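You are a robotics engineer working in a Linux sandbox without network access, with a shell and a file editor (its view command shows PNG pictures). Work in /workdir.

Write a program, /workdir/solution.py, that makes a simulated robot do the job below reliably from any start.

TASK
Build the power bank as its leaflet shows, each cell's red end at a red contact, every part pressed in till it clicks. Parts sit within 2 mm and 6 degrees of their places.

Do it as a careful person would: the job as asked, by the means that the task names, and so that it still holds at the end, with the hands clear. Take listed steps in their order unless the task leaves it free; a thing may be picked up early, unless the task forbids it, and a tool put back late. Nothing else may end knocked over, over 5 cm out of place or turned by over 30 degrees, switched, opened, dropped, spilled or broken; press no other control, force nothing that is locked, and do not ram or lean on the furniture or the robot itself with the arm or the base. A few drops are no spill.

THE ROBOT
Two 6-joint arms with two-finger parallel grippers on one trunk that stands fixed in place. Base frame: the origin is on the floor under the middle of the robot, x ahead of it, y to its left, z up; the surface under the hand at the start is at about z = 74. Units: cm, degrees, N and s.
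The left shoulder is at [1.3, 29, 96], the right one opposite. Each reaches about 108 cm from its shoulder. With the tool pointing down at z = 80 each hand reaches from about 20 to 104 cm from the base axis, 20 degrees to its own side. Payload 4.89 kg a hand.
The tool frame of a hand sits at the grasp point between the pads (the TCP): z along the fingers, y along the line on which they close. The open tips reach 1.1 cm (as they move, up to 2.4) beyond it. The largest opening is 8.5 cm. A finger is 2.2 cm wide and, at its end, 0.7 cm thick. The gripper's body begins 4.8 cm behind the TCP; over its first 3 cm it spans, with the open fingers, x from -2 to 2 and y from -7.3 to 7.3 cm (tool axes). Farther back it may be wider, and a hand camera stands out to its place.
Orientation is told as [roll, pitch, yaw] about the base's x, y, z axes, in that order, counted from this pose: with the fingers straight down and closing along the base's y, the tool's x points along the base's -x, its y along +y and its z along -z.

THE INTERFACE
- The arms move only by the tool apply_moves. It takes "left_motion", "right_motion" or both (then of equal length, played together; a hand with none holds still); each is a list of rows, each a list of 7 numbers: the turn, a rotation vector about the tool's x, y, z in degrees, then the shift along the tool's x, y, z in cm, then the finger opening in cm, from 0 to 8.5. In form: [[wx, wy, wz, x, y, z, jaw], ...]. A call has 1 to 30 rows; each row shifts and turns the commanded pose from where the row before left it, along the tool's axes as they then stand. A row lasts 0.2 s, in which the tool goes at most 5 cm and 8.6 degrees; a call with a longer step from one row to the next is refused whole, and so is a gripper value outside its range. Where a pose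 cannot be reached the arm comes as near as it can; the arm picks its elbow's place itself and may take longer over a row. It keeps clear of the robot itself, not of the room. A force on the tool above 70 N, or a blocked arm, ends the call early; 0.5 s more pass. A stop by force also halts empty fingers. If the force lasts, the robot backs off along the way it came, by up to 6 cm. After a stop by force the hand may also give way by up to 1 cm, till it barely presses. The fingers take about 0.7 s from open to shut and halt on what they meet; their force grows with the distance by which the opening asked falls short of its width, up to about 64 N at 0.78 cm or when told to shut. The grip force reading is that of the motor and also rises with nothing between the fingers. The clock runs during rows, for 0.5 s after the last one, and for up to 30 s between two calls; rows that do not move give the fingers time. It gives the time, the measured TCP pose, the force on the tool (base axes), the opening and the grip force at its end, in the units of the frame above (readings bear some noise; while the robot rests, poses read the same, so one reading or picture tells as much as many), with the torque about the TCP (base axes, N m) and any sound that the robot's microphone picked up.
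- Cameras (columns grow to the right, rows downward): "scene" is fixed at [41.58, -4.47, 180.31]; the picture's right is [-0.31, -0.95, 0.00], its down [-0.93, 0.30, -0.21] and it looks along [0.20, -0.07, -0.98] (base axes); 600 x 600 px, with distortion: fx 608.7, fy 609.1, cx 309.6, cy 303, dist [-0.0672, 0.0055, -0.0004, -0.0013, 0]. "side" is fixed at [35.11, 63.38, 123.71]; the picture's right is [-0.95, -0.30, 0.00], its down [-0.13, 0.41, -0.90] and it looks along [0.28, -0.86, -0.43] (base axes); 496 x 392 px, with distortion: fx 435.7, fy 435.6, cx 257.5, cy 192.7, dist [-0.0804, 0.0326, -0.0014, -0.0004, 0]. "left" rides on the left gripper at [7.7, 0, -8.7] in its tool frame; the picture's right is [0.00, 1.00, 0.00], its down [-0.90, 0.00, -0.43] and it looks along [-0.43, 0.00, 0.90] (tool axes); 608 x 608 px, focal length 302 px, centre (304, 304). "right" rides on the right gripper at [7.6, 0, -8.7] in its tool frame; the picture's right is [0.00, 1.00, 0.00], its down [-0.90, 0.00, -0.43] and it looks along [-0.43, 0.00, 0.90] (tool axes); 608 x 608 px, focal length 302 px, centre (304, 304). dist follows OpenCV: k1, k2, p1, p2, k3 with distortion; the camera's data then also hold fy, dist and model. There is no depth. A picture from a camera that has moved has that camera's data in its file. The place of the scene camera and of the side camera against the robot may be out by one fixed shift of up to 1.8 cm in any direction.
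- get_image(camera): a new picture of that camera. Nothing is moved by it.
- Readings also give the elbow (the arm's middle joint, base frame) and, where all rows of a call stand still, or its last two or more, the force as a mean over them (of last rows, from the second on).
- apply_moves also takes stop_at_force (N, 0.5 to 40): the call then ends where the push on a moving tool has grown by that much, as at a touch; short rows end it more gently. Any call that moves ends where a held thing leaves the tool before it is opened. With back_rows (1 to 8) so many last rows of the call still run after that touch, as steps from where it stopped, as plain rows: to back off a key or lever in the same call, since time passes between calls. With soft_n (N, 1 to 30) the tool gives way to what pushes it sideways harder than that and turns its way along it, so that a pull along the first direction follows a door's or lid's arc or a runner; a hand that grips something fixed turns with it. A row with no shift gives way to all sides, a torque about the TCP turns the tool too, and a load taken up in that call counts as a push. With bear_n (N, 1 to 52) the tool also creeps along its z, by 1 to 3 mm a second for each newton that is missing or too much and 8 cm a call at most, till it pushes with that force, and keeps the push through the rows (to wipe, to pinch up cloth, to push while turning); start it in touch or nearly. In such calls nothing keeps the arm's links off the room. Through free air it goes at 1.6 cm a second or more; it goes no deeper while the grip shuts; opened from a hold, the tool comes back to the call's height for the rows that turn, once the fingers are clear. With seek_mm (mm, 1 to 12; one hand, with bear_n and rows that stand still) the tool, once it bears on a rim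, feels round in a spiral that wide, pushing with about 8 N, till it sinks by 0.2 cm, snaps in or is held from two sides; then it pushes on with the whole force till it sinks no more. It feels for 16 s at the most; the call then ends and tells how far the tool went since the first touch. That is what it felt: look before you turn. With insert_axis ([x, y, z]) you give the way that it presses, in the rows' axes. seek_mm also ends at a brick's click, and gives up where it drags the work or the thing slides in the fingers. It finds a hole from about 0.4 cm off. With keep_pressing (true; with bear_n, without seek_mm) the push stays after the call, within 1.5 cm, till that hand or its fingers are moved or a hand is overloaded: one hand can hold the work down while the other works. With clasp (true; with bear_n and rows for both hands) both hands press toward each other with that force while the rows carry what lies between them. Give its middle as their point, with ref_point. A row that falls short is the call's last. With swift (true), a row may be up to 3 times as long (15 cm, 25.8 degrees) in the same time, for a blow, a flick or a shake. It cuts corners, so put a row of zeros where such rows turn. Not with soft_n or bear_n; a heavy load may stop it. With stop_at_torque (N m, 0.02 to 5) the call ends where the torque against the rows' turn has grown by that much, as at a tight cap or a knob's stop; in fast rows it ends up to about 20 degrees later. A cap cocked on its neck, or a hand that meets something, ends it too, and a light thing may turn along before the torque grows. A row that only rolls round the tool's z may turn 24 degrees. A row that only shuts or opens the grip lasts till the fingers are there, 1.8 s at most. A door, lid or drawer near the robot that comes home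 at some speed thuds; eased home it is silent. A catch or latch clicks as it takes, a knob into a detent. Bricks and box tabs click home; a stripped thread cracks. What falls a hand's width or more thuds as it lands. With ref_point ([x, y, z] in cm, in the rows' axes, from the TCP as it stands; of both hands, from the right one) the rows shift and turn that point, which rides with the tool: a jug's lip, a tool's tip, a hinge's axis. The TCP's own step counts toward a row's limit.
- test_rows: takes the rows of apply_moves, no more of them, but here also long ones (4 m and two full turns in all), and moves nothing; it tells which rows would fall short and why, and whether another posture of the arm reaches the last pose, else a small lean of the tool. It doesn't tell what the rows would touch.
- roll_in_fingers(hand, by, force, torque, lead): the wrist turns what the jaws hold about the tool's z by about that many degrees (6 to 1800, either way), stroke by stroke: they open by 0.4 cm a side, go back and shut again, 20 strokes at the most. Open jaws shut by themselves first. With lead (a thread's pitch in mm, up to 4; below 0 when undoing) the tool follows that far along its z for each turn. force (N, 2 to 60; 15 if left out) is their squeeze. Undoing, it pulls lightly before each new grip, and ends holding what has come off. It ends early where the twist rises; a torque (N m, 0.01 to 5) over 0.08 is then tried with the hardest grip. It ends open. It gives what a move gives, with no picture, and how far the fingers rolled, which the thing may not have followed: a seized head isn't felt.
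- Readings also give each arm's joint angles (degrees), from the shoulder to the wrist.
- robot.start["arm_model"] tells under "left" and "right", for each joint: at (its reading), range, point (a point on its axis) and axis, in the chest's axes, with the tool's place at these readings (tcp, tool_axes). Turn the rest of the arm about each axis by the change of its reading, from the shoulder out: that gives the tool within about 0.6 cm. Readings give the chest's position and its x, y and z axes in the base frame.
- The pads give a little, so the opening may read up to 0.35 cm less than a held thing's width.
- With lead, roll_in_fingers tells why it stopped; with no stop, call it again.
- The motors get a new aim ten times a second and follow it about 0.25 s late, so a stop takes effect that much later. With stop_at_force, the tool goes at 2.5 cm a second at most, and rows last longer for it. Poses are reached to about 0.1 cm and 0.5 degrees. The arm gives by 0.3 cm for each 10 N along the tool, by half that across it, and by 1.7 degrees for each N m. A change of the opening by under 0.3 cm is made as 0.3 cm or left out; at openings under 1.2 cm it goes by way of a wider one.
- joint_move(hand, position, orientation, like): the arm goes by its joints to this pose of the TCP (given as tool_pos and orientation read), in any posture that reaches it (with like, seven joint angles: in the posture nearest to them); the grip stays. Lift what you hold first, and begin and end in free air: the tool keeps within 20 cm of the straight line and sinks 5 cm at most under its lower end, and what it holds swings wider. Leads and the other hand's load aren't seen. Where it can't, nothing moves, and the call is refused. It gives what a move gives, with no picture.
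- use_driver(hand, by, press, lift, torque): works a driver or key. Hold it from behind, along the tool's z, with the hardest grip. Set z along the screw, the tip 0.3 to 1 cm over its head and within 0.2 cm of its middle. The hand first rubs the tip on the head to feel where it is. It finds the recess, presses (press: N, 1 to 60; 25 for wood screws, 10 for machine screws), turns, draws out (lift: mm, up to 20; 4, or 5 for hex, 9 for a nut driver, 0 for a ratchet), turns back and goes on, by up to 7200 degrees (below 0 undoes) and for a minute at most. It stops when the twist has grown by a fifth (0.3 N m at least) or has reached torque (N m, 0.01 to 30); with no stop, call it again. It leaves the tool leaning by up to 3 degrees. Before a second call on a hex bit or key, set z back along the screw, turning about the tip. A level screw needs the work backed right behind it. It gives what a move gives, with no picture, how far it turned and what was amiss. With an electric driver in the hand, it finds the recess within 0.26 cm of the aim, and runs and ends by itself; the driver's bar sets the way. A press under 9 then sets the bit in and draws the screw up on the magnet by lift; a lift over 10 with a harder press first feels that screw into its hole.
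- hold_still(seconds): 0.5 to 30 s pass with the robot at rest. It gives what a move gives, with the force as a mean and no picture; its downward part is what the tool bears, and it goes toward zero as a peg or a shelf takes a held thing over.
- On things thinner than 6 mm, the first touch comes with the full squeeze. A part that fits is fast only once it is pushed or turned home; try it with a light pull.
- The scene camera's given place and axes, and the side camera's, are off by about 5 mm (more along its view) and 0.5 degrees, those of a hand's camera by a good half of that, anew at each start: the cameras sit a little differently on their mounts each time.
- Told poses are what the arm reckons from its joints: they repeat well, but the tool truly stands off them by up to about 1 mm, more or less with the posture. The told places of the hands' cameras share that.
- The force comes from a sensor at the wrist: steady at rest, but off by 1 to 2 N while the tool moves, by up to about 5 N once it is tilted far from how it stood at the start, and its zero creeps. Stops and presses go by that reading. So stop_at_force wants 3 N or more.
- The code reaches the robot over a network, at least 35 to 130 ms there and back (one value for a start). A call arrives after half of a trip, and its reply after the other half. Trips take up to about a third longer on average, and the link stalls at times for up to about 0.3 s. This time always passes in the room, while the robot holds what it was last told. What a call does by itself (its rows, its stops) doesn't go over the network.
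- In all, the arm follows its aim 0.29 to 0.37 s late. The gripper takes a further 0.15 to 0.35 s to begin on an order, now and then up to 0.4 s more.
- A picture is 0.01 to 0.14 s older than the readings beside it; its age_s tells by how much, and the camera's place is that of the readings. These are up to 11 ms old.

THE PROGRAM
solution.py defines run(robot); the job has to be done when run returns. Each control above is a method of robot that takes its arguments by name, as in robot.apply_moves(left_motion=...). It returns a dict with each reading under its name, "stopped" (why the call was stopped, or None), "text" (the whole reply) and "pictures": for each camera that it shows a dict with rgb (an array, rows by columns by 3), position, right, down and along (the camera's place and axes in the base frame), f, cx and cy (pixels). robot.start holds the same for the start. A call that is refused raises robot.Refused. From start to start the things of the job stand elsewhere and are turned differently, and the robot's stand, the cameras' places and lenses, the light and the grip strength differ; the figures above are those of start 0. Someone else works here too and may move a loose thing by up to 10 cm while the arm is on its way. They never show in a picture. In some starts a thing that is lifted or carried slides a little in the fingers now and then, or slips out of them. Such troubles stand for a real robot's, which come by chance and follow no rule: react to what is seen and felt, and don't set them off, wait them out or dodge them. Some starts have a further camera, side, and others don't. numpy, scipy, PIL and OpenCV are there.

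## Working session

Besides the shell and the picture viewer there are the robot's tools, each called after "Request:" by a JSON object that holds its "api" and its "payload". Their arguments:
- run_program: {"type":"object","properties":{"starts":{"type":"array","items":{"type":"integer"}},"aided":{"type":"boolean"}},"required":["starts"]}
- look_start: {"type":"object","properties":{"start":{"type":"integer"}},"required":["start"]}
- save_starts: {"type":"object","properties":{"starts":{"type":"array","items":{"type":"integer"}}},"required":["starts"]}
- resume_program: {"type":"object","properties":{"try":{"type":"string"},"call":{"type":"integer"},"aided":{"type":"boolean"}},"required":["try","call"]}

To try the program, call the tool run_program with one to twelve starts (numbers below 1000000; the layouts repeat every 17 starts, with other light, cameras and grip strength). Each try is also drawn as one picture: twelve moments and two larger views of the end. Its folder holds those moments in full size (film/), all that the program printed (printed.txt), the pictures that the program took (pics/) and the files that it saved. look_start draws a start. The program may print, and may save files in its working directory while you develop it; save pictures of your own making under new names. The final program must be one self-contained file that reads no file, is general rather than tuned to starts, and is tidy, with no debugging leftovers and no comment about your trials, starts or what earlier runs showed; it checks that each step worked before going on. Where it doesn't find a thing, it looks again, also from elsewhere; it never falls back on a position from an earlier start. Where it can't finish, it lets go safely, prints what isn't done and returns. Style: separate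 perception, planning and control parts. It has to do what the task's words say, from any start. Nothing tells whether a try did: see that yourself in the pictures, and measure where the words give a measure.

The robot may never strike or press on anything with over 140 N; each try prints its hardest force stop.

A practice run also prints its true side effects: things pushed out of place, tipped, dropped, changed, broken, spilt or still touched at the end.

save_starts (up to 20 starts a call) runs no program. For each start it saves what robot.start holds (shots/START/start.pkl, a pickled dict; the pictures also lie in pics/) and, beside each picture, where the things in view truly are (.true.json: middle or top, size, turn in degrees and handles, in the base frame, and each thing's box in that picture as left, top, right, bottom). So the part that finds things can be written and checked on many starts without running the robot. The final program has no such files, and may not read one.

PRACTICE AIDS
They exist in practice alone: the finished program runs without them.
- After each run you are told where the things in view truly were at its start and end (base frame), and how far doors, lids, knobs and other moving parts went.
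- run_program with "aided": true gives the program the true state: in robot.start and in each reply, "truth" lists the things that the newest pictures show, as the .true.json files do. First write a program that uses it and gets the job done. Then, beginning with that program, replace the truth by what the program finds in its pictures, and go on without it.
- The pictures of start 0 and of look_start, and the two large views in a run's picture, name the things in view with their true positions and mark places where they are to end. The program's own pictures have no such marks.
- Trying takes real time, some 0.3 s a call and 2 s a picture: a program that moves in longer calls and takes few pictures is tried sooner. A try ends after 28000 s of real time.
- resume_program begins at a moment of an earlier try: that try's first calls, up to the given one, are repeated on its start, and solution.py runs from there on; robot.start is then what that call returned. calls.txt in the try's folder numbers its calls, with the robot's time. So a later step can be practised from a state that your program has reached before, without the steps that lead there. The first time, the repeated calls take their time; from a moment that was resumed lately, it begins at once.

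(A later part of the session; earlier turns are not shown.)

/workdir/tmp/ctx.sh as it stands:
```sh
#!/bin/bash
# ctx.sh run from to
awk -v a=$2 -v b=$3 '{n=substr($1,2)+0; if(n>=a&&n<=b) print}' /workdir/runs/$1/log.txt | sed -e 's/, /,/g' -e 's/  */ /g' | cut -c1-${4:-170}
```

Request:
{"api": "run_program", "payload": {"starts": [17,18,19,20,21,22,23,24], "aided": true}}

```text
start 17: the program ran to its end; ended at 767 s after 565 calls; force stops 0; side effects: none; picture: runs/025_start17/film.png
truly, at the start (base frame, cm): white bottom shell middle [50.9, -24.0, 74.7], turned 169.0 degrees; grey middle shell middle [59.6, -43.4, 75.2], turned 94.0 degrees; torch module middle [76.2, -12.6, 75.7], turned -96.0 degrees; green control board middle [79.3, -17.9, 75.8], turned -82.0 degrees; charge display middle [81.8, -12.4, 75.7], turned -78.0 degrees; red blade fuse middle [82.3, -22.8, 75.4], turned -88.0 degrees; red blade fuse middle [76.7, -23.0, 75.4], turned -88.0 degrees; teal top cover middle [75.8, -47.6, 74.6], turned 69.0 degrees; smoked window pane middle [82.5, -29.4, 75.4], turned -95.0 degrees; orange power button middle [76.1, -4.4, 74.6], turned -1.0 degrees; green lithium cell middle [54.3, -2.1, 74.9], turned -118.0 degrees; green lithium cell middle [72.3, 16.5, 75.4], turned 84.0 degrees; green lithium cell middle [76.5, 16.1, 75.4], turned -96.0 degrees; green lithium cell middle [80.7, 15.7, 75.4], turned -96.0 degrees; green lithium cell middle [60.1, -8.5, 74.9], turned -105.0 degrees; green lithium cell middle [71.3, 7.2, 75.4], turned -96.0 degrees
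truly, at the end (base frame, cm): white bottom shell middle [43.3, -13.9, 74.7], turned -93.0 degrees; grey middle shell middle [43.3, -13.9, 76.4], turned -93.0 degrees; torch module middle [42.9, -21.2, 74.7], turned -93.0 degrees; green control board middle [42.9, -21.4, 76.9], turned -93.0 degrees; charge display middle [42.3, -21.4, 77.6], turned -93.0 degrees; teal top cover middle [43.3, -13.9, 78.0], turned -93.0 degrees; smoked window pane middle [42.3, -21.4, 78.6], turned -93.0 degrees; orange power button middle [44.4, -21.5, 78.6], turned -12.0 degrees; green lithium cell middle [42.1, -15.3, 75.2], turned -93.0 degrees; green lithium cell middle [44.3, -15.4, 77.3], turned -93.0 degrees; green lithium cell middle [42.4, -8.2, 77.3], turned -93.0 degrees; green lithium cell middle [44.7, -8.3, 77.3], turned -93.0 degrees; green lithium cell middle [44.3, -15.4, 75.2], turned -93.0 degrees; green lithium cell middle [42.4, -8.2, 75.2], turned -93.0 degrees; green lithium cell middle [42.1, -15.3, 77.3], turned -93.0 degrees; green lithium cell middle [44.7, -8.3, 75.2], turned -93.0 degrees
[565] The power bank is built; every part clicked in.

start 18: the program ran to its end; ended at 810 s after 582 calls; force stops 0; side effects: none; picture: runs/025_start18/film.png
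truly, at the start (base frame, cm): white bottom shell middle [65.4, -24.6, 74.7], turned -96.0 degrees; grey middle shell middle [47.6, -29.1, 75.2], turned -20.0 degrees; torch module middle [74.6, -8.3, 75.7], turned -98.0 degrees; green control board middle [77.4, -13.7, 75.8], turned -84.0 degrees; charge display middle [80.2, -8.3, 75.7], turned -80.0 degrees; red blade fuse middle [80.2, -18.7, 75.4], turned -90.0 degrees; red blade fuse middle [74.6, -18.7, 75.4], turned -90.0 degrees; teal top cover middle [75.4, -45.3, 74.6], turned -105.0 degrees; smoked window pane middle [80.1, -25.3, 75.4], turned -97.0 degrees; orange power button middle [55.5, -9.4, 74.6], turned 68.0 degrees; green lithium cell middle [43.9, 10.4, 74.9], turned 18.0 degrees; green lithium cell middle [67.0, 21.6, 74.9], turned -41.0 degrees; green lithium cell middle [70.9, 11.7, 75.4], turned -90.0 degrees; green lithium cell middle [75.1, 11.7, 75.4], turned -90.0 degrees; green lithium cell middle [54.3, 9.5, 74.9], turned -15.0 degrees; green lithium cell middle [66.7, 2.3, 75.4], turned -90.0 degrees
truly, at the end (base frame, cm): white bottom shell middle [40.0, -6.1, 74.7], turned -90.0 degrees; grey middle shell middle [40.0, -6.1, 76.4], turned -90.0 degrees; torch module middle [40.0, -13.4, 74.7], turned -90.0 degrees; green control board middle [40.0, -13.5, 76.9], turned -89.0 degrees; charge display middle [39.4, -13.5, 77.6], turned -90.0 degrees; red blade fuse middle [40.9, -11.6, 77.2], turned -90.0 degrees; red blade fuse middle [39.1, -11.6, 77.2], turned -90.0 degrees; teal top cover middle [40.0, -6.1, 78.0], turned -90.0 degrees; smoked window pane middle [39.4, -13.5, 78.6], turned -90.0 degrees; orange power button middle [41.5, -13.5, 78.6], turned 75.0 degrees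; green lithium cell middle [38.9, -7.5, 75.2], turned -90.0 degrees; green lithium cell middle [38.8, -0.4, 77.2], turned -90.0 degrees; green lithium cell middle [41.1, -0.4, 75.2], turned -90.0 degrees; green lithium cell middle [41.1, -7.5, 77.3], turned -90.0 degrees; green lithium cell middle [41.1, -7.5, 75.2], turned -90.0 degrees; green lithium cell middle [38.8, -0.4, 75.2], turned -90.0 degrees
[582] The power bank is built; every part clicked in.

start 19: the program ran to its end; ended at 957 s after 663 calls; force stops 0; side effects: none; picture: runs/025_start19/film.png
truly, at the start (base frame, cm): white bottom shell middle [58.7, -12.6, 74.7], turned 138.0 degrees; grey middle shell middle [50.9, -36.8, 75.2], turned -145.0 degrees; torch module middle [79.5, -7.3, 75.7], turned -98.0 degrees; green control board middle [82.3, -12.7, 75.8], turned -84.0 degrees; charge display middle [85.1, -7.3, 75.7], turned -80.0 degrees; red blade fuse middle [85.1, -17.7, 75.4], turned -90.0 degrees; red blade fuse middle [79.5, -17.7, 75.4], turned -90.0 degrees; teal top cover middle [75.2, -41.1, 74.6], turned 76.0 degrees; smoked window pane middle [85.1, -24.3, 75.4], turned -97.0 degrees; orange power button middle [72.6, -16.1, 74.6], turned 127.0 degrees; green lithium cell middle [50.3, 7.4, 74.9], turned -45.0 degrees; green lithium cell middle [71.7, 11.7, 75.4], turned 90.0 degrees; green lithium cell middle [72.6, 21.0, 74.9], turned 14.0 degrees; green lithium cell middle [80.1, 11.7, 75.4], turned -90.0 degrees; green lithium cell middle [57.7, -1.8, 74.9], turned -1.0 degrees; green lithium cell middle [71.7, 2.3, 75.4], turned -90.0 degrees
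truly, at the end (base frame, cm): white bottom shell middle [40.0, -3.7, 74.7], turned -89.0 degrees; grey middle shell middle [40.0, -3.7, 76.4], turned -89.0 degrees; torch module middle [40.1, -11.0, 74.7], turned -89.0 degrees; green control board middle [40.1, -11.2, 76.9], turned -90.0 degrees; charge display middle [39.5, -11.2, 77.6], turned -89.0 degrees; red blade fuse middle [39.2, -9.2, 77.2], turned -89.0 degrees; teal top cover middle [40.0, -3.7, 78.0], turned -89.0 degrees; smoked window pane middle [39.5, -11.2, 78.6], turned -89.0 degrees; orange power button middle [41.6, -11.1, 78.6], turned 134.0 degrees; green lithium cell middle [38.9, -5.1, 75.1], turned -89.0 degrees; green lithium cell middle [41.1, 2.0, 75.2], turned -90.0 degrees; green lithium cell middle [38.9, 2.0, 77.3], turned -89.0 degrees; green lithium cell middle [41.1, 2.0, 77.3], turned -89.0 degrees; green lithium cell middle [41.2, -5.1, 75.1], turned -89.0 degrees; green lithium cell middle [38.9, 2.0, 75.2], turned -89.0 degrees; green lithium cell middle [41.2, -5.1, 77.3], turned -90.0 degrees
[663] The power bank is built; every part clicked in.

start 20: the program ran to its end; ended at 813 s after 609 calls; force stops 0; side effects: none; picture: runs/025_start20/film.png
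truly, at the start (base frame, cm): white bottom shell middle [54.3, -17.1, 74.7], turned 55.0 degrees; grey middle shell middle [49.2, -39.1, 75.2], turned 46.0 degrees; torch module middle [69.5, -7.3, 75.7], turned -98.0 degrees; green control board middle [72.3, -12.7, 75.8], turned -84.0 degrees; charge display middle [75.1, -7.3, 75.7], turned -80.0 degrees; red blade fuse middle [75.1, -17.7, 75.4], turned -90.0 degrees; red blade fuse middle [69.5, -17.7, 75.4], turned -90.0 degrees; teal top cover middle [76.2, -40.3, 74.6], turned -95.0 degrees; smoked window pane middle [75.1, -24.3, 75.4], turned -97.0 degrees; orange power button middle [48.6, -3.8, 74.6], turned -50.0 degrees; green lithium cell middle [40.2, 0.6, 74.9], turned -88.0 degrees; green lithium cell middle [62.1, 19.9, 74.9], turned -139.0 degrees; green lithium cell middle [65.9, 11.7, 75.4], turned -90.0 degrees; green lithium cell middle [82.7, 15.4, 74.9], turned 2.0 degrees; green lithium cell middle [57.5, 2.3, 75.4], turned 90.0 degrees; green lithium cell middle [61.7, 2.3, 75.4], turned -90.0 degrees
truly, at the end (base frame, cm): white bottom shell middle [43.0, -17.9, 74.7], turned -90.0 degrees; grey middle shell middle [43.0, -17.9, 76.4], turned -90.0 degrees; torch module middle [42.9, -25.2, 74.7], turned -90.0 degrees; green control board middle [42.9, -25.4, 76.9], turned -91.0 degrees; charge display middle [42.3, -25.4, 77.6], turned -91.0 degrees; red blade fuse middle [43.9, -23.4, 77.2], turned -90.0 degrees; red blade fuse middle [42.1, -23.4, 77.2], turned -91.0 degrees; teal top cover middle [43.0, -17.9, 78.0], turned -90.0 degrees; smoked window pane middle [42.3, -25.4, 78.6], turned -90.0 degrees; orange power button middle [44.4, -25.4, 78.6], turned -44.0 degrees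; green lithium cell middle [41.8, -19.3, 75.2], turned -90.0 degrees; green lithium cell middle [41.9, -12.2, 77.3], turned -90.0 degrees; green lithium cell middle [44.1, -19.3, 77.3], turned -90.0 degrees; green lithium cell middle [44.1, -12.2, 77.3], turned -91.0 degrees; green lithium cell middle [41.9, -12.2, 75.2], turned -91.0 degrees; green lithium cell middle [44.1, -19.3, 75.2], turned -90.0 degrees
[609] The power bank is built; every part clicked in.

start 21: the program ran to its end; ended at 1467 s after 1043 calls; force stops 0; side effects: none; picture: runs/025_start21/film.png
truly, at the start (base frame, cm): white bottom shell middle [58.5, -13.2, 74.7], turned -13.0 degrees; grey middle shell middle [43.0, -18.7, 75.2], turned 100.0 degrees; torch module middle [73.4, -9.4, 75.7], turned -98.0 degrees; green control board middle [76.2, -14.8, 75.8], turned -84.0 degrees; charge display middle [79.0, -9.4, 75.7], turned -80.0 degrees; red blade fuse middle [79.0, -19.8, 75.4], turned -90.0 degrees; red blade fuse middle [73.4, -19.8, 75.4], turned -90.0 degrees; teal top cover middle [69.2, -49.8, 74.6], turned -16.0 degrees; smoked window pane middle [79.0, -26.4, 75.4], turned -97.0 degrees; orange power button middle [66.6, -27.1, 74.6], turned -59.0 degrees; green lithium cell middle [53.6, 11.2, 74.9], turned 96.0 degrees; green lithium cell middle [66.7, 11.7, 75.4], turned 90.0 degrees; green lithium cell middle [63.7, 18.7, 74.9], turned 20.0 degrees; green lithium cell middle [80.0, 11.3, 75.2], turned -164.0 degrees; green lithium cell middle [49.7, -3.0, 74.9], turned 141.0 degrees; green lithium cell middle [66.7, 0.6, 75.4], turned 93.0 degrees
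truly, at the end (base frame, cm): white bottom shell middle [57.3, -17.6, 74.7], turned -91.0 degrees; grey middle shell middle [57.3, -17.6, 76.4], turned -91.0 degrees; torch module middle [57.2, -24.9, 74.7], turned -91.0 degrees; green control board middle [57.2, -25.1, 76.9], turned -92.0 degrees; charge display middle [56.6, -25.1, 77.6], turned -91.0 degrees; teal top cover middle [57.3, -17.6, 78.0], turned -91.0 degrees; smoked window pane middle [56.6, -25.1, 78.6], turned -91.0 degrees; orange power button middle [58.7, -25.1, 78.6], turned -70.0 degrees; green lithium cell middle [56.1, -19.0, 77.2], turned -91.0 degrees; green lithium cell middle [58.4, -19.0, 77.2], turned -91.0 degrees; green lithium cell middle [56.2, -11.9, 77.2], turned -91.0 degrees; green lithium cell middle [58.5, -11.9, 77.3], turned -91.0 degrees; green lithium cell middle [58.4, -19.0, 75.2], turned -91.0 degrees; green lithium cell middle [56.1, -19.0, 75.2], turned -91.0 degrees; green lithium cell middle [56.2, -11.9, 75.1], turned -91.0 degrees; green lithium cell middle [58.5, -11.9, 75.2], turned -92.0 degrees
[1043] The power bank is built; every part clicked in.

start 22: the program ran to its end; ended at 811 s after 602 calls; force stops 0; side effects: none; picture: runs/025_start22/film.png
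truly, at the start (base frame, cm): white bottom shell middle [63.1, -20.4, 74.7], turned 180.0 degrees; grey middle shell middle [64.7, -32.2, 75.2], turned -8.0 degrees; torch module middle [79.5, -12.3, 75.7], turned -98.0 degrees; green control board middle [82.3, -17.7, 75.8], turned -84.0 degrees; charge display middle [85.1, -12.3, 75.7], turned -80.0 degrees; red blade fuse middle [85.1, -22.7, 75.4], turned -90.0 degrees; red blade fuse middle [79.5, -22.7, 75.4], turned -90.0 degrees; teal top cover middle [78.7, -47.1, 74.6], turned -100.0 degrees; smoked window pane middle [85.1, -29.3, 75.4], turned -97.0 degrees; orange power button middle [75.1, -21.9, 74.6], turned 36.0 degrees; green lithium cell middle [53.3, -10.2, 74.9], turned -75.0 degrees; green lithium cell middle [69.4, 6.5, 75.4], turned -13.0 degrees; green lithium cell middle [75.9, 6.7, 75.4], turned -90.0 degrees; green lithium cell middle [80.1, 6.7, 75.4], turned -90.0 degrees; green lithium cell middle [67.5, -2.7, 75.4], turned 90.0 degrees; green lithium cell middle [67.1, -11.9, 74.9], turned -37.0 degrees
truly, at the end (base frame, cm): white bottom shell middle [44.0, -3.9, 74.7], turned -92.0 degrees; grey middle shell middle [44.0, -3.9, 76.4], turned -92.0 degrees; torch module middle [43.8, -11.2, 74.7], turned -92.0 degrees; green control board middle [43.8, -11.3, 76.9], turned -92.0 degrees; charge display middle [43.2, -11.3, 77.6], turned -92.0 degrees; red blade fuse middle [44.8, -9.4, 77.2], turned -92.0 degrees; red blade fuse middle [43.0, -9.3, 77.2], turned -91.0 degrees; teal top cover middle [44.0, -3.9, 78.0], turned -92.0 degrees; smoked window pane middle [43.2, -11.3, 78.6], turned -92.0 degrees; orange power button middle [45.3, -11.4, 78.6], turned 41.0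 degrees; green lithium cell middle [42.9, -5.2, 75.2], turned -92.0 degrees; green lithium cell middle [43.1, 1.9, 75.1], turned -91.0 degrees; green lithium cell middle [42.9, -5.2, 77.3], turned -92.0 degrees; green lithium cell middle [43.1, 1.9, 77.3], turned -92.0 degrees; green lithium cell middle [45.3, 1.8, 75.1], turned -92.0 degrees; green lithium cell middle [45.1, -5.3, 75.2], turned -92.0 degrees
[602] The power bank is built; every part clicked in.

start 23: the program ran to its end; ended at 708 s after 554 calls; force stops 0; side effects: none; picture: runs/025_start23/film.png
truly, at the start (base frame, cm): white bottom shell middle [50.2, -25.3, 74.7], turned -26.0 degrees; grey middle shell middle [42.1, -40.1, 75.2], turned -8.0 degrees; torch module middle [69.5, -17.3, 75.7], turned -98.0 degrees; green control board middle [72.3, -22.7, 75.8], turned -84.0 degrees; charge display middle [75.1, -17.3, 75.7], turned -80.0 degrees; red blade fuse middle [75.1, -27.7, 75.4], turned -90.0 degrees; red blade fuse middle [69.5, -27.7, 75.4], turned -90.0 degrees; teal top cover middle [64.5, -54.9, 74.6], turned -100.0 degrees; smoked window pane middle [75.1, -34.3, 75.4], turned -97.0 degrees; orange power button middle [56.1, -11.0, 75.1], turned -81.0 degrees; green lithium cell middle [42.0, 4.2, 74.9], turned 51.0 degrees; green lithium cell middle [56.9, 9.8, 74.9], turned -51.0 degrees; green lithium cell middle [65.9, 1.7, 75.4], turned -90.0 degrees; green lithium cell middle [80.3, 4.9, 74.9], turned 70.0 degrees; green lithium cell middle [48.0, -10.9, 74.9], turned 129.0 degrees; green lithium cell middle [61.7, -7.7, 75.4], turned -90.0 degrees
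truly, at the end (base frame, cm): white bottom shell middle [37.9, -14.4, 74.7], turned -91.0 degrees; grey middle shell middle [37.9, -14.4, 76.4], turned -91.0 degrees; torch module middle [37.8, -21.7, 74.7], turned -91.0 degrees; green control board middle [37.8, -21.9, 76.9], turned -91.0 degrees; charge display middle [37.2, -21.9, 77.6], turned -91.0 degrees; teal top cover middle [37.9, -14.4, 78.0], turned -91.0 degrees; smoked window pane middle [37.2, -21.9, 78.6], turned -91.0 degrees; orange power button middle [39.3, -21.9, 78.6], turned -75.0 degrees; green lithium cell middle [39.0, -15.8, 75.2], turned -91.0 degrees; green lithium cell middle [39.1, -8.7, 75.2], turned -91.0 degrees; green lithium cell middle [36.8, -15.8, 77.3], turned -91.0 degrees; green lithium cell middle [39.1, -8.7, 77.3], turned -91.0 degrees; green lithium cell middle [36.8, -15.8, 75.2], turned -91.0 degrees; green lithium cell middle [36.9, -8.7, 75.2], turned -91.0 degrees; green lithium cell middle [39.0, -15.8, 77.2], turned -92.0 degrees; green lithium cell middle [36.9, -8.7, 77.3], turned -92.0 degrees
[554] The power bank is built; every part clicked in.

start 24: the program ran to its end; ended at 747 s after 553 calls; force stops 0; side effects: none; picture: runs/025_start24/film.png
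truly, at the start (base frame, cm): white bottom shell middle [50.4, -8.1, 74.7], turned 93.0 degrees; grey middle shell middle [62.8, -33.5, 75.2], turned 116.0 degrees; torch module middle [74.5, -7.3, 75.7], turned -98.0 degrees; green control board middle [77.3, -12.7, 75.8], turned -84.0 degrees; charge display middle [80.1, -7.3, 75.7], turned -80.0 degrees; red blade fuse middle [80.1, -17.7, 75.4], turned -90.0 degrees; red blade fuse middle [74.5, -17.7, 75.4], turned -90.0 degrees; teal top cover middle [77.9, -44.8, 74.6], turned -120.0 degrees; smoked window pane middle [80.1, -24.3, 75.4], turned -97.0 degrees; orange power button middle [42.1, -20.9, 74.6], turned 111.0 degrees; green lithium cell middle [57.1, 9.9, 75.2], turned -27.0 degrees; green lithium cell middle [67.8, 20.6, 74.9], turned -153.0 degrees; green lithium cell middle [70.9, 11.7, 75.4], turned -90.0 degrees; green lithium cell middle [79.8, 20.0, 74.9], turned -159.0 degrees; green lithium cell middle [61.0, 3.1, 75.4], turned 3.0 degrees; green lithium cell middle [66.7, 2.3, 75.4], turned -90.0 degrees
truly, at the end (base frame, cm): white bottom shell middle [44.6, -6.0, 74.7], turned -92.0 degrees; grey middle shell middle [44.6, -6.0, 76.4], turned -92.0 degrees; torch module middle [44.3, -13.3, 74.7], turned -92.0 degrees; green control board middle [44.3, -13.5, 76.9], turned -91.0 degrees; charge display middle [43.7, -13.4, 77.6], turned -92.0 degrees; teal top cover middle [44.6, -6.0, 78.0], turned -92.0 degrees; smoked window pane middle [43.7, -13.4, 78.6], turned -92.0 degrees; orange power button middle [45.8, -13.5, 78.6], turned 117.0 degrees; green lithium cell middle [45.6, -7.4, 75.1], turned -92.0 degrees; green lithium cell middle [45.6, -7.4, 77.3], turned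 -92.0 degrees; green lithium cell middle [45.9, -0.3, 75.1], turned -92.0 degrees; green lithium cell middle [45.9, -0.3, 77.2], turned -92.0 degrees; green lithium cell middle [43.4, -7.3, 75.1], turned -92.0 degrees; green lithium cell middle [43.6, -0.3, 75.2], turned -91.0 degrees; green lithium cell middle [43.4, -7.3, 77.3], turned -92.0 degrees; green lithium cell middle [43.6, -0.3, 77.2], turned -92.0 degrees
[553] The power bank is built; every part clicked in.
```

```bash
cd /workdir; cp -r dev dev_run025; cat > tmp/ev.sh <<'E'
#!/bin/bash
# ev.sh run-glob : events
for d in /workdir/runs/$1*; do echo "== $(basename $d)"; awk '/=====/{h=$0;next} /PRINT|INJECT|FIND|ASIDE|survey/{if($0~/survey/&&!s){s=1;next}; if(h!=""){print h;h=""}; print}' $d/log.txt | grep -v "is built" | sed -e 's/, /,/g' -e 's/  */ /g' -e 's/PRINT Setback://' -e 's/arm stopped: stopped in row/row/' -e 's/; the commanded.*//' -e 's/(right hand)//' -e 's/(left hand)//'| cut -c1-${2:-130} | head -${3:-60}; done
E
chmod +x tmp/ev.sh; tmp/ev.sh 025 140 70
```

```text
== 025_start17
[538] ===== 16 power button t=730.1
== 025_start18
[327] ===== 9 cell t=450.2
[335]  the left row 16 : the held thing left the tool
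[347] FIND cell [343,345,347] 6s 0.73 [ 63.7 -13.9 75. ] t0 err [22.71 -6.38 -0.24] 88.2 tilt 1 | 0.13 [ 62.2 -13.9 77.9] t77 err [21.2 -6.3
[353] FIND cell [349,351,353] 2s 0.78 [ 63.7 -13.9 74.9] t0 err [22.72 -6.39 -0.28] 88.4 tilt 1
[555] ===== 16 power button t=774.1
== 025_start19
[375] ===== 9 cell t=521.9
[383]  the left row 7 : the held thing left the tool
[395] FIND cell [391,393,395] 6s 0.56 [71.2 6.9 75.7] t5 err [ 0.03 -0.02 0.04] 0.3 tilt 40
[401] FIND cell [397,399,401] 3s 0.77 [71.2 6.9 75.7] t5 err [ 0.05 -0.03 0.01] 0.4 tilt 40
[532] ===== 14 top cover t=743.2
[543]  the right row 3 : the held thing left the tool
[553] FIND top cover [551,553] 3s 1.77 [ 75.2 -41. 74.6] t0 err [-0.04 -0.01 -0. ] -0.6 tilt 0
[557] FIND top cover [555,557] 3s 1.68 [ 75.2 -41. 74.6] t0 err [-0.03 0.05 -0.01] 179.5 tilt 0
[562]  the right row 14 : the held thing left the tool
[574] FIND top cover [570,572,574] 5s 1.82 [ 59.6 -20.2 74.6] t0 err [-0.08 -0.12 -0.01] -0.5 tilt 0
[580] FIND top cover [576,578,580] 5s 1.79 [ 59.6 -20.2 74.6] t0 err [-0.1 -0.14 0.01] -0.5 tilt 0
[636] ===== 16 power button t=919.0
== 025_start20
[281] ===== 7 cell t=375.8
[289]  the right row 4 : the held thing left the tool
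[301] FIND cell [297,299,301] 6s 0.59 [68.9 11.4 75.4] t0 err [-0.04 -0.07 -0.06] -0.3 tilt 27
[307] FIND cell [303,305,307] 3s 0.74 [68.9 11.4 75.4] t0 err [-0.01 -0.06 -0.06] -0.0 tilt 27
[394] ===== 10 control board t=529.0
[402]  the left row 13 : the held thing left the tool
[415] FIND control board [411,413,415] 8s 1.72 [ 43.1 -25.5 77.1] t0 err [-0.05 0. 0.06] 0.4 tilt 0
[421] FIND control board [417,419,421] 4s 1.74 [ 43. -25.5 77.1] t0 err [-0.06 0. 0.06] 0.3 tilt 0
[575] ===== 16 power button t=769.9
== 025_start21
[89] ===== 1 cell t=119.9
[97]  the left row 20 : the held thing left the tool
[109] FIND cell [105,107,109] 5s 0.83 [ 52. -14.7 74.9] t0 err [-0.12 -0.02 0.01] -0.3 tilt 97
[115] FIND cell [111,113,115] 5s 0.84 [ 52. -14.7 74.9] t0 err [-0.11 -0.02 0.02] -0.3 tilt 97
[324] ===== 8 cell t=436.3
[333]  the left row 12 : the held thing left the tool
[345] FIND cell [341,343,345] 5s 0.73 [60. -7.8 74.9] t0 err [-0.06 -0.03 0.01] 0.3 tilt 100
[351] FIND cell [347,349,351] 2s 0.67 [60.1 -7.8 74.9] t0 err [-0.04 -0. -0. ] 0.3 tilt 100
[355] ASIDE lean 0
[370] FIND cell [366,368,370] 5s 0.79 [ 47.4 -10.5 74.9] t0 err [-0.11 -0.08 0. ] 0.1 tilt 101
[376] FIND cell [372,374,376] 2s 0.78 [ 47.4 -10.5 74.9] t0 err [-0.1 -0.07 0.01] 0.1 tilt 101
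[381]  the left row 7 : the held thing left the tool
[393] FIND cell [389,391,393] 6s 0.83 [ 47.6 -11. 74.9] t0 err [-0.11 -0.09 0.01] -0.4 tilt 100
[399] FIND cell [395,397,399] 3s 0.84 [ 47.6 -11. 74.9] t0 err [-0.09 -0.07 0.01] -0.4 tilt 100
[425] ===== 9 cell t=591.9
[443]  the seat of the cell is not to be seen
[448] ASIDE lean 0
[463] FIND cell [459,461,463] 5s 0.83 [ 46.5 -10.4 74.9] t0 err [-0.07 -0.09 0. ] -0.1 tilt 11
[469] FIND cell [465,467,469] 2s 0.83 [ 46.5 -10.4 74.9] t0 err [-0.08 -0.09 -0.01] -0.0 tilt 11
[607] ===== 14 top cover t=830.6
[674]  the top cover does not lie ready in its seat
[685] FIND top cover [681,683,685] 5s 1.75 [ 57.2 -17.9 78.1] t0 err [-0.04 0.05 -0.04] 0.3 tilt 1
[691] FIND top cover [687,689,691] 5s 1.79 [ 57.2 -17.8 78.1] t0 err [-0.04 0.07 -0.04] 0.3 tilt 1
[698]  the bank comes up with the top cover
[709] FIND top cover [705,707,709] 6s 1.75 [ 57.1 -17.8 78.1] t0 err [-0.07 0.06 -0.04] 0.1 tilt 1
[715] FIND top cover [711,713,715] 5s 1.77 [ 57.1 -17.8 78.1] t0 err [-0.08 0.06 -0.03] 0.1 tilt 1
[722]  the bank comes up with the top cover
[733] FIND top cover [729,731,733] 5s 1.74 [ 57.2 -17.8 78. ] t0 err [-0.05 -0. -0.12] 0.4 tilt 0 | 1.55 [ 57.1 -19.8 78. ] t0 err [-0.07 -2
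[739] FIND top cover [735,737,739] 5s 1.77 [ 57.2 -17.8 78. ] t0 err [-0.04 -0.02 -0.13] 0.4 tilt 0
[746]  the bank comes up with the top cover
[757] FIND top cover [753,755,757] 5s 1.75 [ 57.1 -17.8 78. ] t0 err [-0.06 -0.01 -0.11] 0.5 tilt 0
[763] FIND top cover [759,761,763] 5s 1.79 [ 57.2 -17.8 78. ] t0 err [-0.04 0.01 -0.14] 0.5 tilt 0
[770]  the bank comes up with the top cover
[781] FIND top cover [777,779,781] 5s 1.75 [ 57.1 -17.8 78. ] t0 err [-0.11 -0.02 -0.13] -0.3 tilt 0
[787] FIND top cover [783,785,787] 5s 1.80 [ 57.1 -17.8 78. ] t0 err [-0.11 -0. -0.1 ] -0.4 tilt 0
[794]  the bank comes up with the top cover
[805] FIND top cover [801,803,805] 5s 1.76 [ 57.1 -17.8 78. ] t0 err [-0.04 -0.02 -0.11] 0.5 tilt 0
[811] FIND top cover [807,809,811] 5s 1.78 [ 57. -17.8 78. ] t0 err [-0.05 -0.01 -0.12] 0.4 tilt 0
[818]  the bank comes up with the top cover
[829] FIND top cover [825,827,829] 5s 1.76 [ 57. -17.8 78. ] t0 err [-0.14 -0.01 -0.13] 0.2 tilt 0
[835] FIND top cover [831,833,835] 5s 1.77 [ 57. -17.8 78. ] t0 err [-0.12 -0.01 -0.14] 0.2 tilt 0
[842]  the bank comes up with the top cover
[853] FIND top cover [849,851,853] 5s 1.76 [ 56.9 -17.8 78. ] t0 err [-0.06 -0.01 -0.12] 0.2 tilt 0
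[859] FIND top cover [855,857,859] 6s 1.77 [ 56.9 -17.8 78. ] t0 err [-0.08 0.01 -0.1 ] 0.2 tilt 0
[864] ASIDE lean 0
[865]  the right row 28 : the held thing left the tool
[877] FIND top cover [873,875,877] 4s 1.81 [45.9 -2. 74.6] t0 err [-0.09 -0.09 -0.02] -0.1 tilt 0
[883] FIND top cover [879,881,883] 5s 1.80 [45.9 -2. 74.6] t0 err [-0.09 -0.06 0.02] -0.0 tilt 0
[943]  the top cover does not lie ready in its seat
[954] FIND top cover [950,952,954] 5s 1.77 [ 57.1 -17.6 78.1] t0 err [-0.09 0.06 -0.03] 0.3 tilt 1
[960] FIND top cover [956,958,960] 5s 1.79 [ 57.1 -17.6 78.1] t0 err [-0.09 0.06 -0.03] 0.3 tilt 1
[1016] ===== 16 power button t=1435.7
== 025_start22
[148] ===== 3 cell t=196.0
[156]  the left row 7 : the held thing left the tool
[168] FIND cell [164,166,168] 5s 0.41 [54.4 1.3 75.2] t6 err [-0.17 -0.17 0.25] 0.7 tilt 28
[174] FIND cell [170,172,174] 2s 0.80 [54.5 1.5 74.9] t0 err [-0.08 0.04 0.03] 0.4 tilt 28
[179]  the left row 22 : the held thing left the tool
[191] FIND cell [187,189,191] 5s 0.82 [51. -6.1 74.9] t0 err [-0.04 0.06 0.04] -0.2 tilt 13
[197] FIND cell [193,195,197] 3s 0.80 [51. -6.1 74.9] t0 err [-0.04 0.08 0.05] -0.1 tilt 13
[308] ===== 7 cell t=415.5
[318] FIND cell [314,316,318] 5s 0.81 [75.8 -2.7 75.4] t0 err [-4.26 -9.39 0.01] -180.0 tilt 2
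[324] FIND cell [320,322,324] 2s 0.81 [75.8 -2.7 75.4] t0 err [-4.28 -9.42 0.04] -180.0 tilt 2
[575] ===== 16 power button t=775.5
== 025_start23
[524] ===== 16 power button t=669.1
== 025_start24
[526] ===== 16 power button t=712.6
```

```bash
cd /workdir; tmp/ctx.sh 025_start21 614 700 165 | uniq | awk '!/ r 1 /||(++c%4==0)' | cut -c1-165
```

```text
[614] r 18 [71.91,-40.1,85.32] [0.0,-0.1,-16.4] tip 9.73 F [0.2,0.4,0.1] w 6.91 0.0 
[615] sight top cover 615 0.86 (69.59,-39.03,73.98) y-16
[616] r 4 [69.58,-39.07,78.89] [0.0,-0.1,-16.4] tip 3.30 F [0.4,0.0,0.4] w 6.91 0.1 
[617] fit top cover [615,617] (69.62,-39.02,73.90) y-16.2 p0.1 r0.5 [0.86 0.84] err [-0.08 -0.02 -0.05] -0.2 tilt 0 
[617] SEIZE top cover (69.62,-39.02,76.38) y-16.2 p-0.0 r0.0 w5.10 grazes False doubt 0.4
[618] r 3 [69.63,-39.08,76.33] [0.0,-0.1,-16.4] tip 0.74 F [0.8,0.2,0.5] w 6.91 0.1 
[619] r 3 [69.63,-39.08,76.34] [-0.1,-0.1,-16.4] tip 0.32 F [0.4,0.1,0.3] w 5.13 18.0 
[620] r 3 [69.59,-38.97,77.85] [0.0,-0.1,-16.4] tip 1.83 F [0.7,0.2,-0.5] w 5.13 17.9 
[621] r 14 [64.42,-18.09,80.96] [-0.4,0.3,-89.9] tip 4.94 F [0.5,0.0,-0.2] w 5.13 17.7 
[622] fit top cover [622] (64.37,-18.02,78.52) y-90.0 p0.6 r-0.4 [0.83] err [-0.03 0.07 -0.13] -0.0 tilt 1 inhand (-0.06,-0.04,-2.44) y-0.1 p0.3 r0.0
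[623] r 9 [49.37,-18.06,80.95] [-0.2,-0.2,-89.9] tip 4.93 F [0.9,0.5,-0.3] w 5.13 17.6 
[624] fit top cover [624] (49.36,-18.04,78.48) y-90.0 p0.2 r-0.2 [0.83] err [-0.04 0.06 -0.07] -0.0 tilt 0 inhand (-0.03,-0.00,-2.47) y-0.1 p0.4 r-0.0
[624] fit grey middle shell [622,624] (56.86,-18.05,75.18) y-90.1 p-0.0 r-0.1 [0.84 0.86] err [-0.03 0.05 -0.03] -0.1 tilt 0 
[625] r 4 [56.87,-18.05,81.05] [0.1,-0.5,-89.9] tip 5.03 F [0.5,0.0,0.1] w 5.13 17.8 
[626] r 2 [56.87,-18.05,80.54] [0.2,-0.5,-89.9] tip 4.52 F [0.6,0.5,-0.2] w 5.13 17.6 
[629] r 3 [56.86,-18.05,80.09] [0.2,-0.5,-89.9] tip 4.19 F [0.8,0.4,0.3] w 5.64 0.1 
[630] r 4 [56.91,-18.05,82.58] [0.2,-0.5,-89.9] tip 6.68 F [0.7,0.4,0.0] w 5.64 0.1 
[631] fit top cover [631] (56.85,-18.04,77.45) y-90.0 p0.5 r-0.1 [0.85] err [-0.05 0.05 0. ] 0.0 tilt 1 
[632] r 2 [56.81,-18.05,83.39] [0.0,0.0,-90.3] tip 7.06 F [0.9,0.5,-0.2] w 0.0 51.2 
[633] r 3 [56.81,-18.06,83.38] [0.0,0.0,-90.3] tip 7.05 F [0.7,0.3,-0.2] w 0.0 50.5 
[634] r 2 [56.81,-18.04,81.26] [0.0,0.0,-90.3] tip 4.93 F [1.0,0.2,0.1] w 0.0 51.0 
[636] r 1 [56.87,-18.1,81.03] [0.1,0.1,-90.3] tip 4.70 F [-0.9,-0.6,9.9] w 0.0 52.5 
[640] r 1 [56.94,-18.01,80.98] [0.5,0.2,-90.3] tip 4.65 F [-3.3,-3.7,36.1] w 0.0 53.0 
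[643] r 5 [56.85,-18.06,83.34] [0.0,0.0,-90.3] tip 7.01 F [0.7,0.6,-0.2] w 0.0 50.8 
[644] r 3 [56.85,-18.06,83.34] [0.0,0.0,-90.3] tip 7.44 F [0.7,0.6,-0.2] w 5.64 0.1 
[645] fit top cover [645] (57.01,-17.96,77.46) y-89.9 p0.5 r-0.1 [0.85] err [-0.09 0.03 0.01] 0.1 tilt 1 
[646] r 2 [56.83,-22.56,83.37] [0.0,0.2,-90.3] tip 7.04 F [0.6,0.8,-0.1] w 0.0 44.4 
[647] r 3 [56.83,-22.56,83.37] [0.0,0.2,-90.3] tip 7.04 F [0.5,1.0,-0.2] w 0.0 44.7 
[648] r 2 [56.85,-22.58,81.25] [0.0,0.2,-90.3] tip 4.92 F [0.7,0.6,0.4] w 0.0 44.3 
[650] r 1 [56.88,-22.56,80.97] [0.1,0.3,-90.2] tip 4.64 F [-0.4,-0.2,8.0] w 0.0 53.1 
[654] r 1 [56.93,-22.56,80.91] [0.5,0.5,-90.1] tip 4.58 F [-2.5,0.1,35.7] w 0.0 52.6 
[657] r 5 [56.84,-22.59,83.38] [-0.2,0.1,-90.1] tip 7.05 F [0.8,0.4,-0.2] w 0.0 44.2 
[658] r 3 [56.85,-22.59,83.38] [-0.2,0.1,-90.1] tip 7.47 F [0.8,0.2,-0.2] w 5.59 0.1 
[659] fit top cover [659] (57.09,-17.93,77.40) y-89.9 p0.5 r-0.1 [0.86] err [-0.01 -0.04 -0.05] 0.1 tilt 1 
[660] r 4 [56.91,-12.02,83.38] [-0.2,-0.1,-90.1] tip 7.05 F [0.5,0.2,-0.1] w 0.0 49.9 
[661] r 3 [56.91,-12.05,83.38] [-0.2,0.0,-90.1] tip 7.05 F [0.5,0.2,0.0] w 0.0 50.0 
[662] r 2 [56.88,-12.05,81.25] [-0.2,0.0,-90.1] tip 4.92 F [0.9,0.3,0.4] w 0.0 50.0 
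[664] r 1 [56.91,-12.04,81.13] [-0.1,0.1,-90.1] tip 4.80 F [-1.6,-1.1,12.0] w 0.0 53.3 
[668] r 1 [56.97,-12.05,81.07] [0.5,0.4,-90.2] tip 4.74 F [-1.0,-0.2,36.5] w 0.0 52.3 
[672] r 5 [56.92,-12.16,83.39] [-0.2,0.0,-90.1] tip 7.06 F [0.7,0.1,-0.4] w 0.0 50.1 
[673] r 3 [56.91,-12.12,83.38] [-0.2,0.0,-90.1] tip 7.48 F [0.9,0.5,-0.4] w 5.64 0.0 
[674] fit top cover [674] (57.18,-17.62,77.41) y-89.7 p0.1 r0.1 [0.82] err [-0.02 0.27 -0.04] 0.3 tilt 1 
[674] PRINT Setback: the top cover does not lie ready in its seat
[675] l 2 [73.93,38.07,109.97] [-0.1,-0.2,0.0] tip 33.68 F [-0.1,0.2,-0.5] w 3.0 0.2 
[676] l 3 [73.8,38.12,112.45] [-0.1,-0.2,0.0] tip 36.16 F [0.6,0.2,-0.7] w 3.0 0.1 
[677] l 2 [73.96,38.07,109.99] [-0.1,-0.2,0.0] tip 33.70 F [-0.2,-0.4,-0.1] w 3.0 0.1 
[678] r 2 [56.91,-12.11,83.39] [-0.2,0.0,-90.1] tip 7.49 F [0.9,0.4,-0.3] w 5.64 0.0 
[679] r 3 [56.86,-12.11,85.88] [-0.2,0.0,-90.1] tip 9.98 F [0.8,0.3,0.1] w 5.64 0.2 
[680] r 3 [56.85,-9.1,91.0] [0.0,-0.1,-90.1] tip 15.98 F [1.0,0.3,-0.1] w 8.53 0.0 
[682] r 7 [70.2,-27.39,91.06] [-0.1,0.0,-90.1] tip 16.04 F [0.6,0.5,0.0] w 8.53 0.0 
[684] r 7 [43.44,-27.39,90.98] [0.0,0.0,-90.2] tip 15.96 F [1.1,0.2,0.4] w 8.53 0.0 
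[685] fit grey middle shell [681,683,685] (56.97,-18.27,75.01) y-89.3 p0.0 r0.0 [0.13 0.21 0.22] err [-0.33 -0.37 -0.2 ] 0.7 tilt 0 
[685] fit grey middle shell [681,683,685] (56.06,-18.68,74.62) y-89.9 p0.0 r-0.0 [0.16 0.19 0.32] err [-1.24 -0.78 -0.59] 0.1 tilt 0 
[685] sight grey middle shell 681 
[685] sight grey middle shell 683 
[685] sight grey middle shell 685 
[685] FIND top cover [681,683,685] 5s 1.75 [ 57.2 -17.9 78.1] t0 err [-0.04 0.05 -0.04] 0.3 tilt 1
[686] r 6 [57.15,-12.16,89.03] [-0.1,-0.1,-90.1] tip 14.01 F [0.7,0.2,0.4] w 8.53 0.0 
[688] r 6 [67.75,-26.94,89.08] [-0.1,0.0,-90.1] tip 14.06 F [0.9,0.7,-0.1] w 8.53 0.1 
[690] r 6 [46.4,-26.92,89.03] [0.0,0.0,-90.2] tip 14.01 F [1.1,0.2,0.0] w 8.53 0.0 
[691] FIND top cover [687,689,691] 5s 1.79 [ 57.2 -17.8 78.1] t0 err [-0.04 0.07 -0.04] 0.3 tilt 1
[692] r 6 [57.19,-17.85,82.8] [0.1,-0.1,-89.7] tip 7.21 F [0.8,0.2,0.3] w 6.91 0.0 
[692] SEIZE top cover (57.16,-17.83,79.83) y-89.7 p-0.0 r0.0 w5.10 grazes False doubt 0.4
[693] r 3 [57.14,-17.86,79.82] [0.1,-0.1,-89.7] tip 4.23 F [0.7,0.5,0.6] w 6.91 0.1 
[694] r 3 [57.17,-17.86,79.84] [0.1,-0.1,-89.7] tip 3.82 F [0.7,0.2,0.6] w 5.13 18.3 
[695] r 3 [57.13,-17.87,81.33] [0.1,-0.1,-89.7] tip 5.31 F [1.0,-0.1,-0.4] w 5.13 18.0 
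[696] fit grey middle shell [696] (56.86,-18.05,75.18) y-90.1 p-0.0 r0.0 [0.] err [-0.34 -0.15 -0.03] -0.1 tilt 0 
[697] r 4 [57.15,-17.87,79.86] [0.1,-0.1,-89.7] tip 3.84 F [0.6,0.4,1.1] w 5.13 18.7 
[698] r 3 [57.15,-17.87,79.86] [0.1,-0.1,-89.7] tip 4.10 F [0.7,0.3,0.8] w 6.24 0.0 
[698] PRINT Setback: the bank comes up with the top cover
[699] l 2 [73.91,38.02,109.98] [-0.1,-0.2,0.0] tip 33.69 F [0.4,-0.1,-0.8] w 3.0 0.1 
[700] l 3 [73.91,38.02,112.51] [-0.1,-0.2,0.0] tip 36.22 F [0.5,-0.5,-1.3] w 3.0 0.1 
```

```bash
cd /workdir; tmp/ctx.sh 025_start21 430 444 165 | uniq;  tmp/ctx.sh 025_start22 308 313 165 | uniq
```

```text
[430] fit cell [428,430] (79.99,11.28,75.18) y-163.6 p-5.2 r-0.2 [0.82 0.69] err [-0.01 -0.02 -0.02] 0.4 tilt 14 
[430] SEIZE cell (80.17,11.33,77.24) y-163.6 p-5.2 r0.0 w1.84 grazes False doubt 0.4
[431] l 3 [80.2,11.38,77.22] [-0.1,-5.0,-163.4] tip 0.93 F [0.1,0.3,-0.1] w 3.0 0.1 
[432] l 3 [80.2,11.39,77.22] [-0.1,-5.0,-163.4] tip 0.87 F [0.4,0.3,-0.2] w 1.81 20.8 
[433] l 3 [80.22,11.37,78.66] [-0.1,-5.0,-163.4] tip 2.31 F [1.0,0.2,-1.4] w 1.81 20.6 
[434] l 17 [63.4,-21.0,81.61] [-0.2,-0.3,-89.9] tip 5.26 F [0.6,0.1,-0.9] w 1.81 20.7 
[435] fit cell [435] (63.35,-20.97,79.59) y-89.8 p-0.7 r-0.2 [0.64] err [-0.05 0.03 -0.01] 0.2 tilt 13 inhand (-0.04,-0.04,-2.02) y0.1 p-0.4 r-0.0
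[435] fit grey middle shell [435] (56.84,-18.03,75.14) y-89.7 p-0.0 r0.1 [0.54] err [-0.06 -0.03 -0.07] 0.3 tilt 0 
[435] sight grey middle shell 435 0.54 (56.85,-18.03,75.18) y-89.
[436] l 4 [63.39,-21.01,81.61] [0.1,0.3,-89.9] tip 5.26 F [0.7,0.5,-0.8] w 1.81 20.4 
[437] fit cell [437] (63.36,-20.94,79.60) y-89.9 p-0.2 r0.1 [0.63] err [-0.04 0.06 0. ] 0.1 tilt 12 inhand (-0.06,-0.04,-2.01) y0.0 p-0.5 r-0.0
[437] fit grey middle shell [437] (56.85,-18.02,75.14) y-89.7 p-0.0 r0.1 [0.54] err [-0.05 -0.02 -0.07] 0.3 tilt 0 
[437] fit grey middle shell [437] (56.85,-18.03,75.14) y-89.7 p-0.0 r0.1 [0.54] err [-0.05 -0.02 -0.07] 0.3 tilt 0 
[437] sight grey middle shell 437 0.54 (56.86,-18.03,75.18) y-89.
[438] l 4 [63.39,-21.01,81.61] [0.1,0.3,-89.9] tip 5.26 F [1.0,0.4,-0.8] w 1.81 20.6 
[439] fit cell [439] (63.37,-20.93,79.61) y-89.8 p-0.1 r0.1 [0.63] err [-0.03 0.07 0.01] 0.2 tilt 12 inhand (-0.07,-0.03,-2.00) y0.1 p-0.4 r0.0
[439] fit grey middle shell [439] (56.85,-18.03,75.14) y-89.7 p-0.0 r0.1 [0.54] err [-0.05 -0.03 -0.07] 0.3 tilt 0 
[439] sight grey middle shell 439 0.54 (56.87,-18.03,75.18) y-89.
[440] l 4 [63.38,-21.02,81.5] [0.1,0.3,-89.9] tip 5.15 F [0.9,0.1,-0.4] w 1.81 20.4 
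[441] fit cell [441] (63.36,-20.94,79.51) y-89.8 p-0.1 r0.1 [0.59] err [-0.04 0.06 0.01] 0.2 tilt 12 inhand (-0.07,-0.02,-1.99) y0.1 p-0.4 r0.0
[441] fit grey middle shell [441] (56.84,-18.03,75.14) y-89.7 p-0.0 r0.1 [0.55] err [-0.06 -0.03 -0.07] 0.3 tilt 0 
[441] sight grey middle shell 441 0.56 (56.86,-18.04,75.18) y-89.
[442] l 4 [63.4,-21.0,81.58] [0.1,0.3,-89.9] tip 5.23 F [0.9,-0.1,-0.5] w 1.81 20.7 
[443] fit cell [443] (63.36,-20.93,79.60) y-89.8 p0.0 r0.1 [0.64] err [-0.04 0.07 -0. ] 0.2 tilt 12 inhand (-0.06,-0.05,-1.98) y0.1 p-0.3 r0.0
[443] fit grey middle shell [443] (56.84,-18.04,75.12) y-89.7 p-0.0 r0.1 [0.54] err [-0.06 -0.04 -0.09] 0.3 tilt 0 
[443] sight grey middle shell 443 0.55 (56.86,-18.04,75.17) y-89.
[443] PRINT Setback: the seat of the cell is not to be seen
[444] r 2 [73.99,-38.01,109.99] [0.1,-0.1,-0.1] tip 33.70 F [0.3,0.3,0.0] w 3.0 0.0 
[308] fit grey middle shell [308] (44.12,-4.05,75.19) y-90.1 p-0.0 r0.0 [0.84] err [ 0.02 0.05 -0.02] -0.1 tilt 0 
[308] fit cell [308] (43.01,-5.40,77.28) y-90.5 p-0.0 r-0.0 [0.79] err [ 0.01 -0. -0.02] 0.5 tilt 0 
[308] ===== 7 cell t=415.5
[309] r 26 [76.05,4.42,80.39] [0.0,0.0,89.7] tip 4.10 F [0.4,-0.5,0.9] w 2.99 0.1 
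[310] sight cell 310 0.80 (86.98,-3.29,74.92) y103. | 0.78 (75.86,-2.72,75.40) y90.
[311] r 3 [75.84,-2.76,80.27] [0.0,0.0,90.2] tip 3.98 F [-0.2,-0.6,-0.5] w 2.99 0.1 
[312] fit cell [310,312] (75.85,-2.72,75.40) y90.2 p-0.0 r-0.1 [0.78 0.28] err [-4.25 -9.42 0. ] -179.8 tilt 2 
[313] r 25 [75.87,6.29,91.02] [-0.1,-0.2,-89.9] tip 16.00 F [-0.5,-1.2,0.6] w 8.53 0.0 
```

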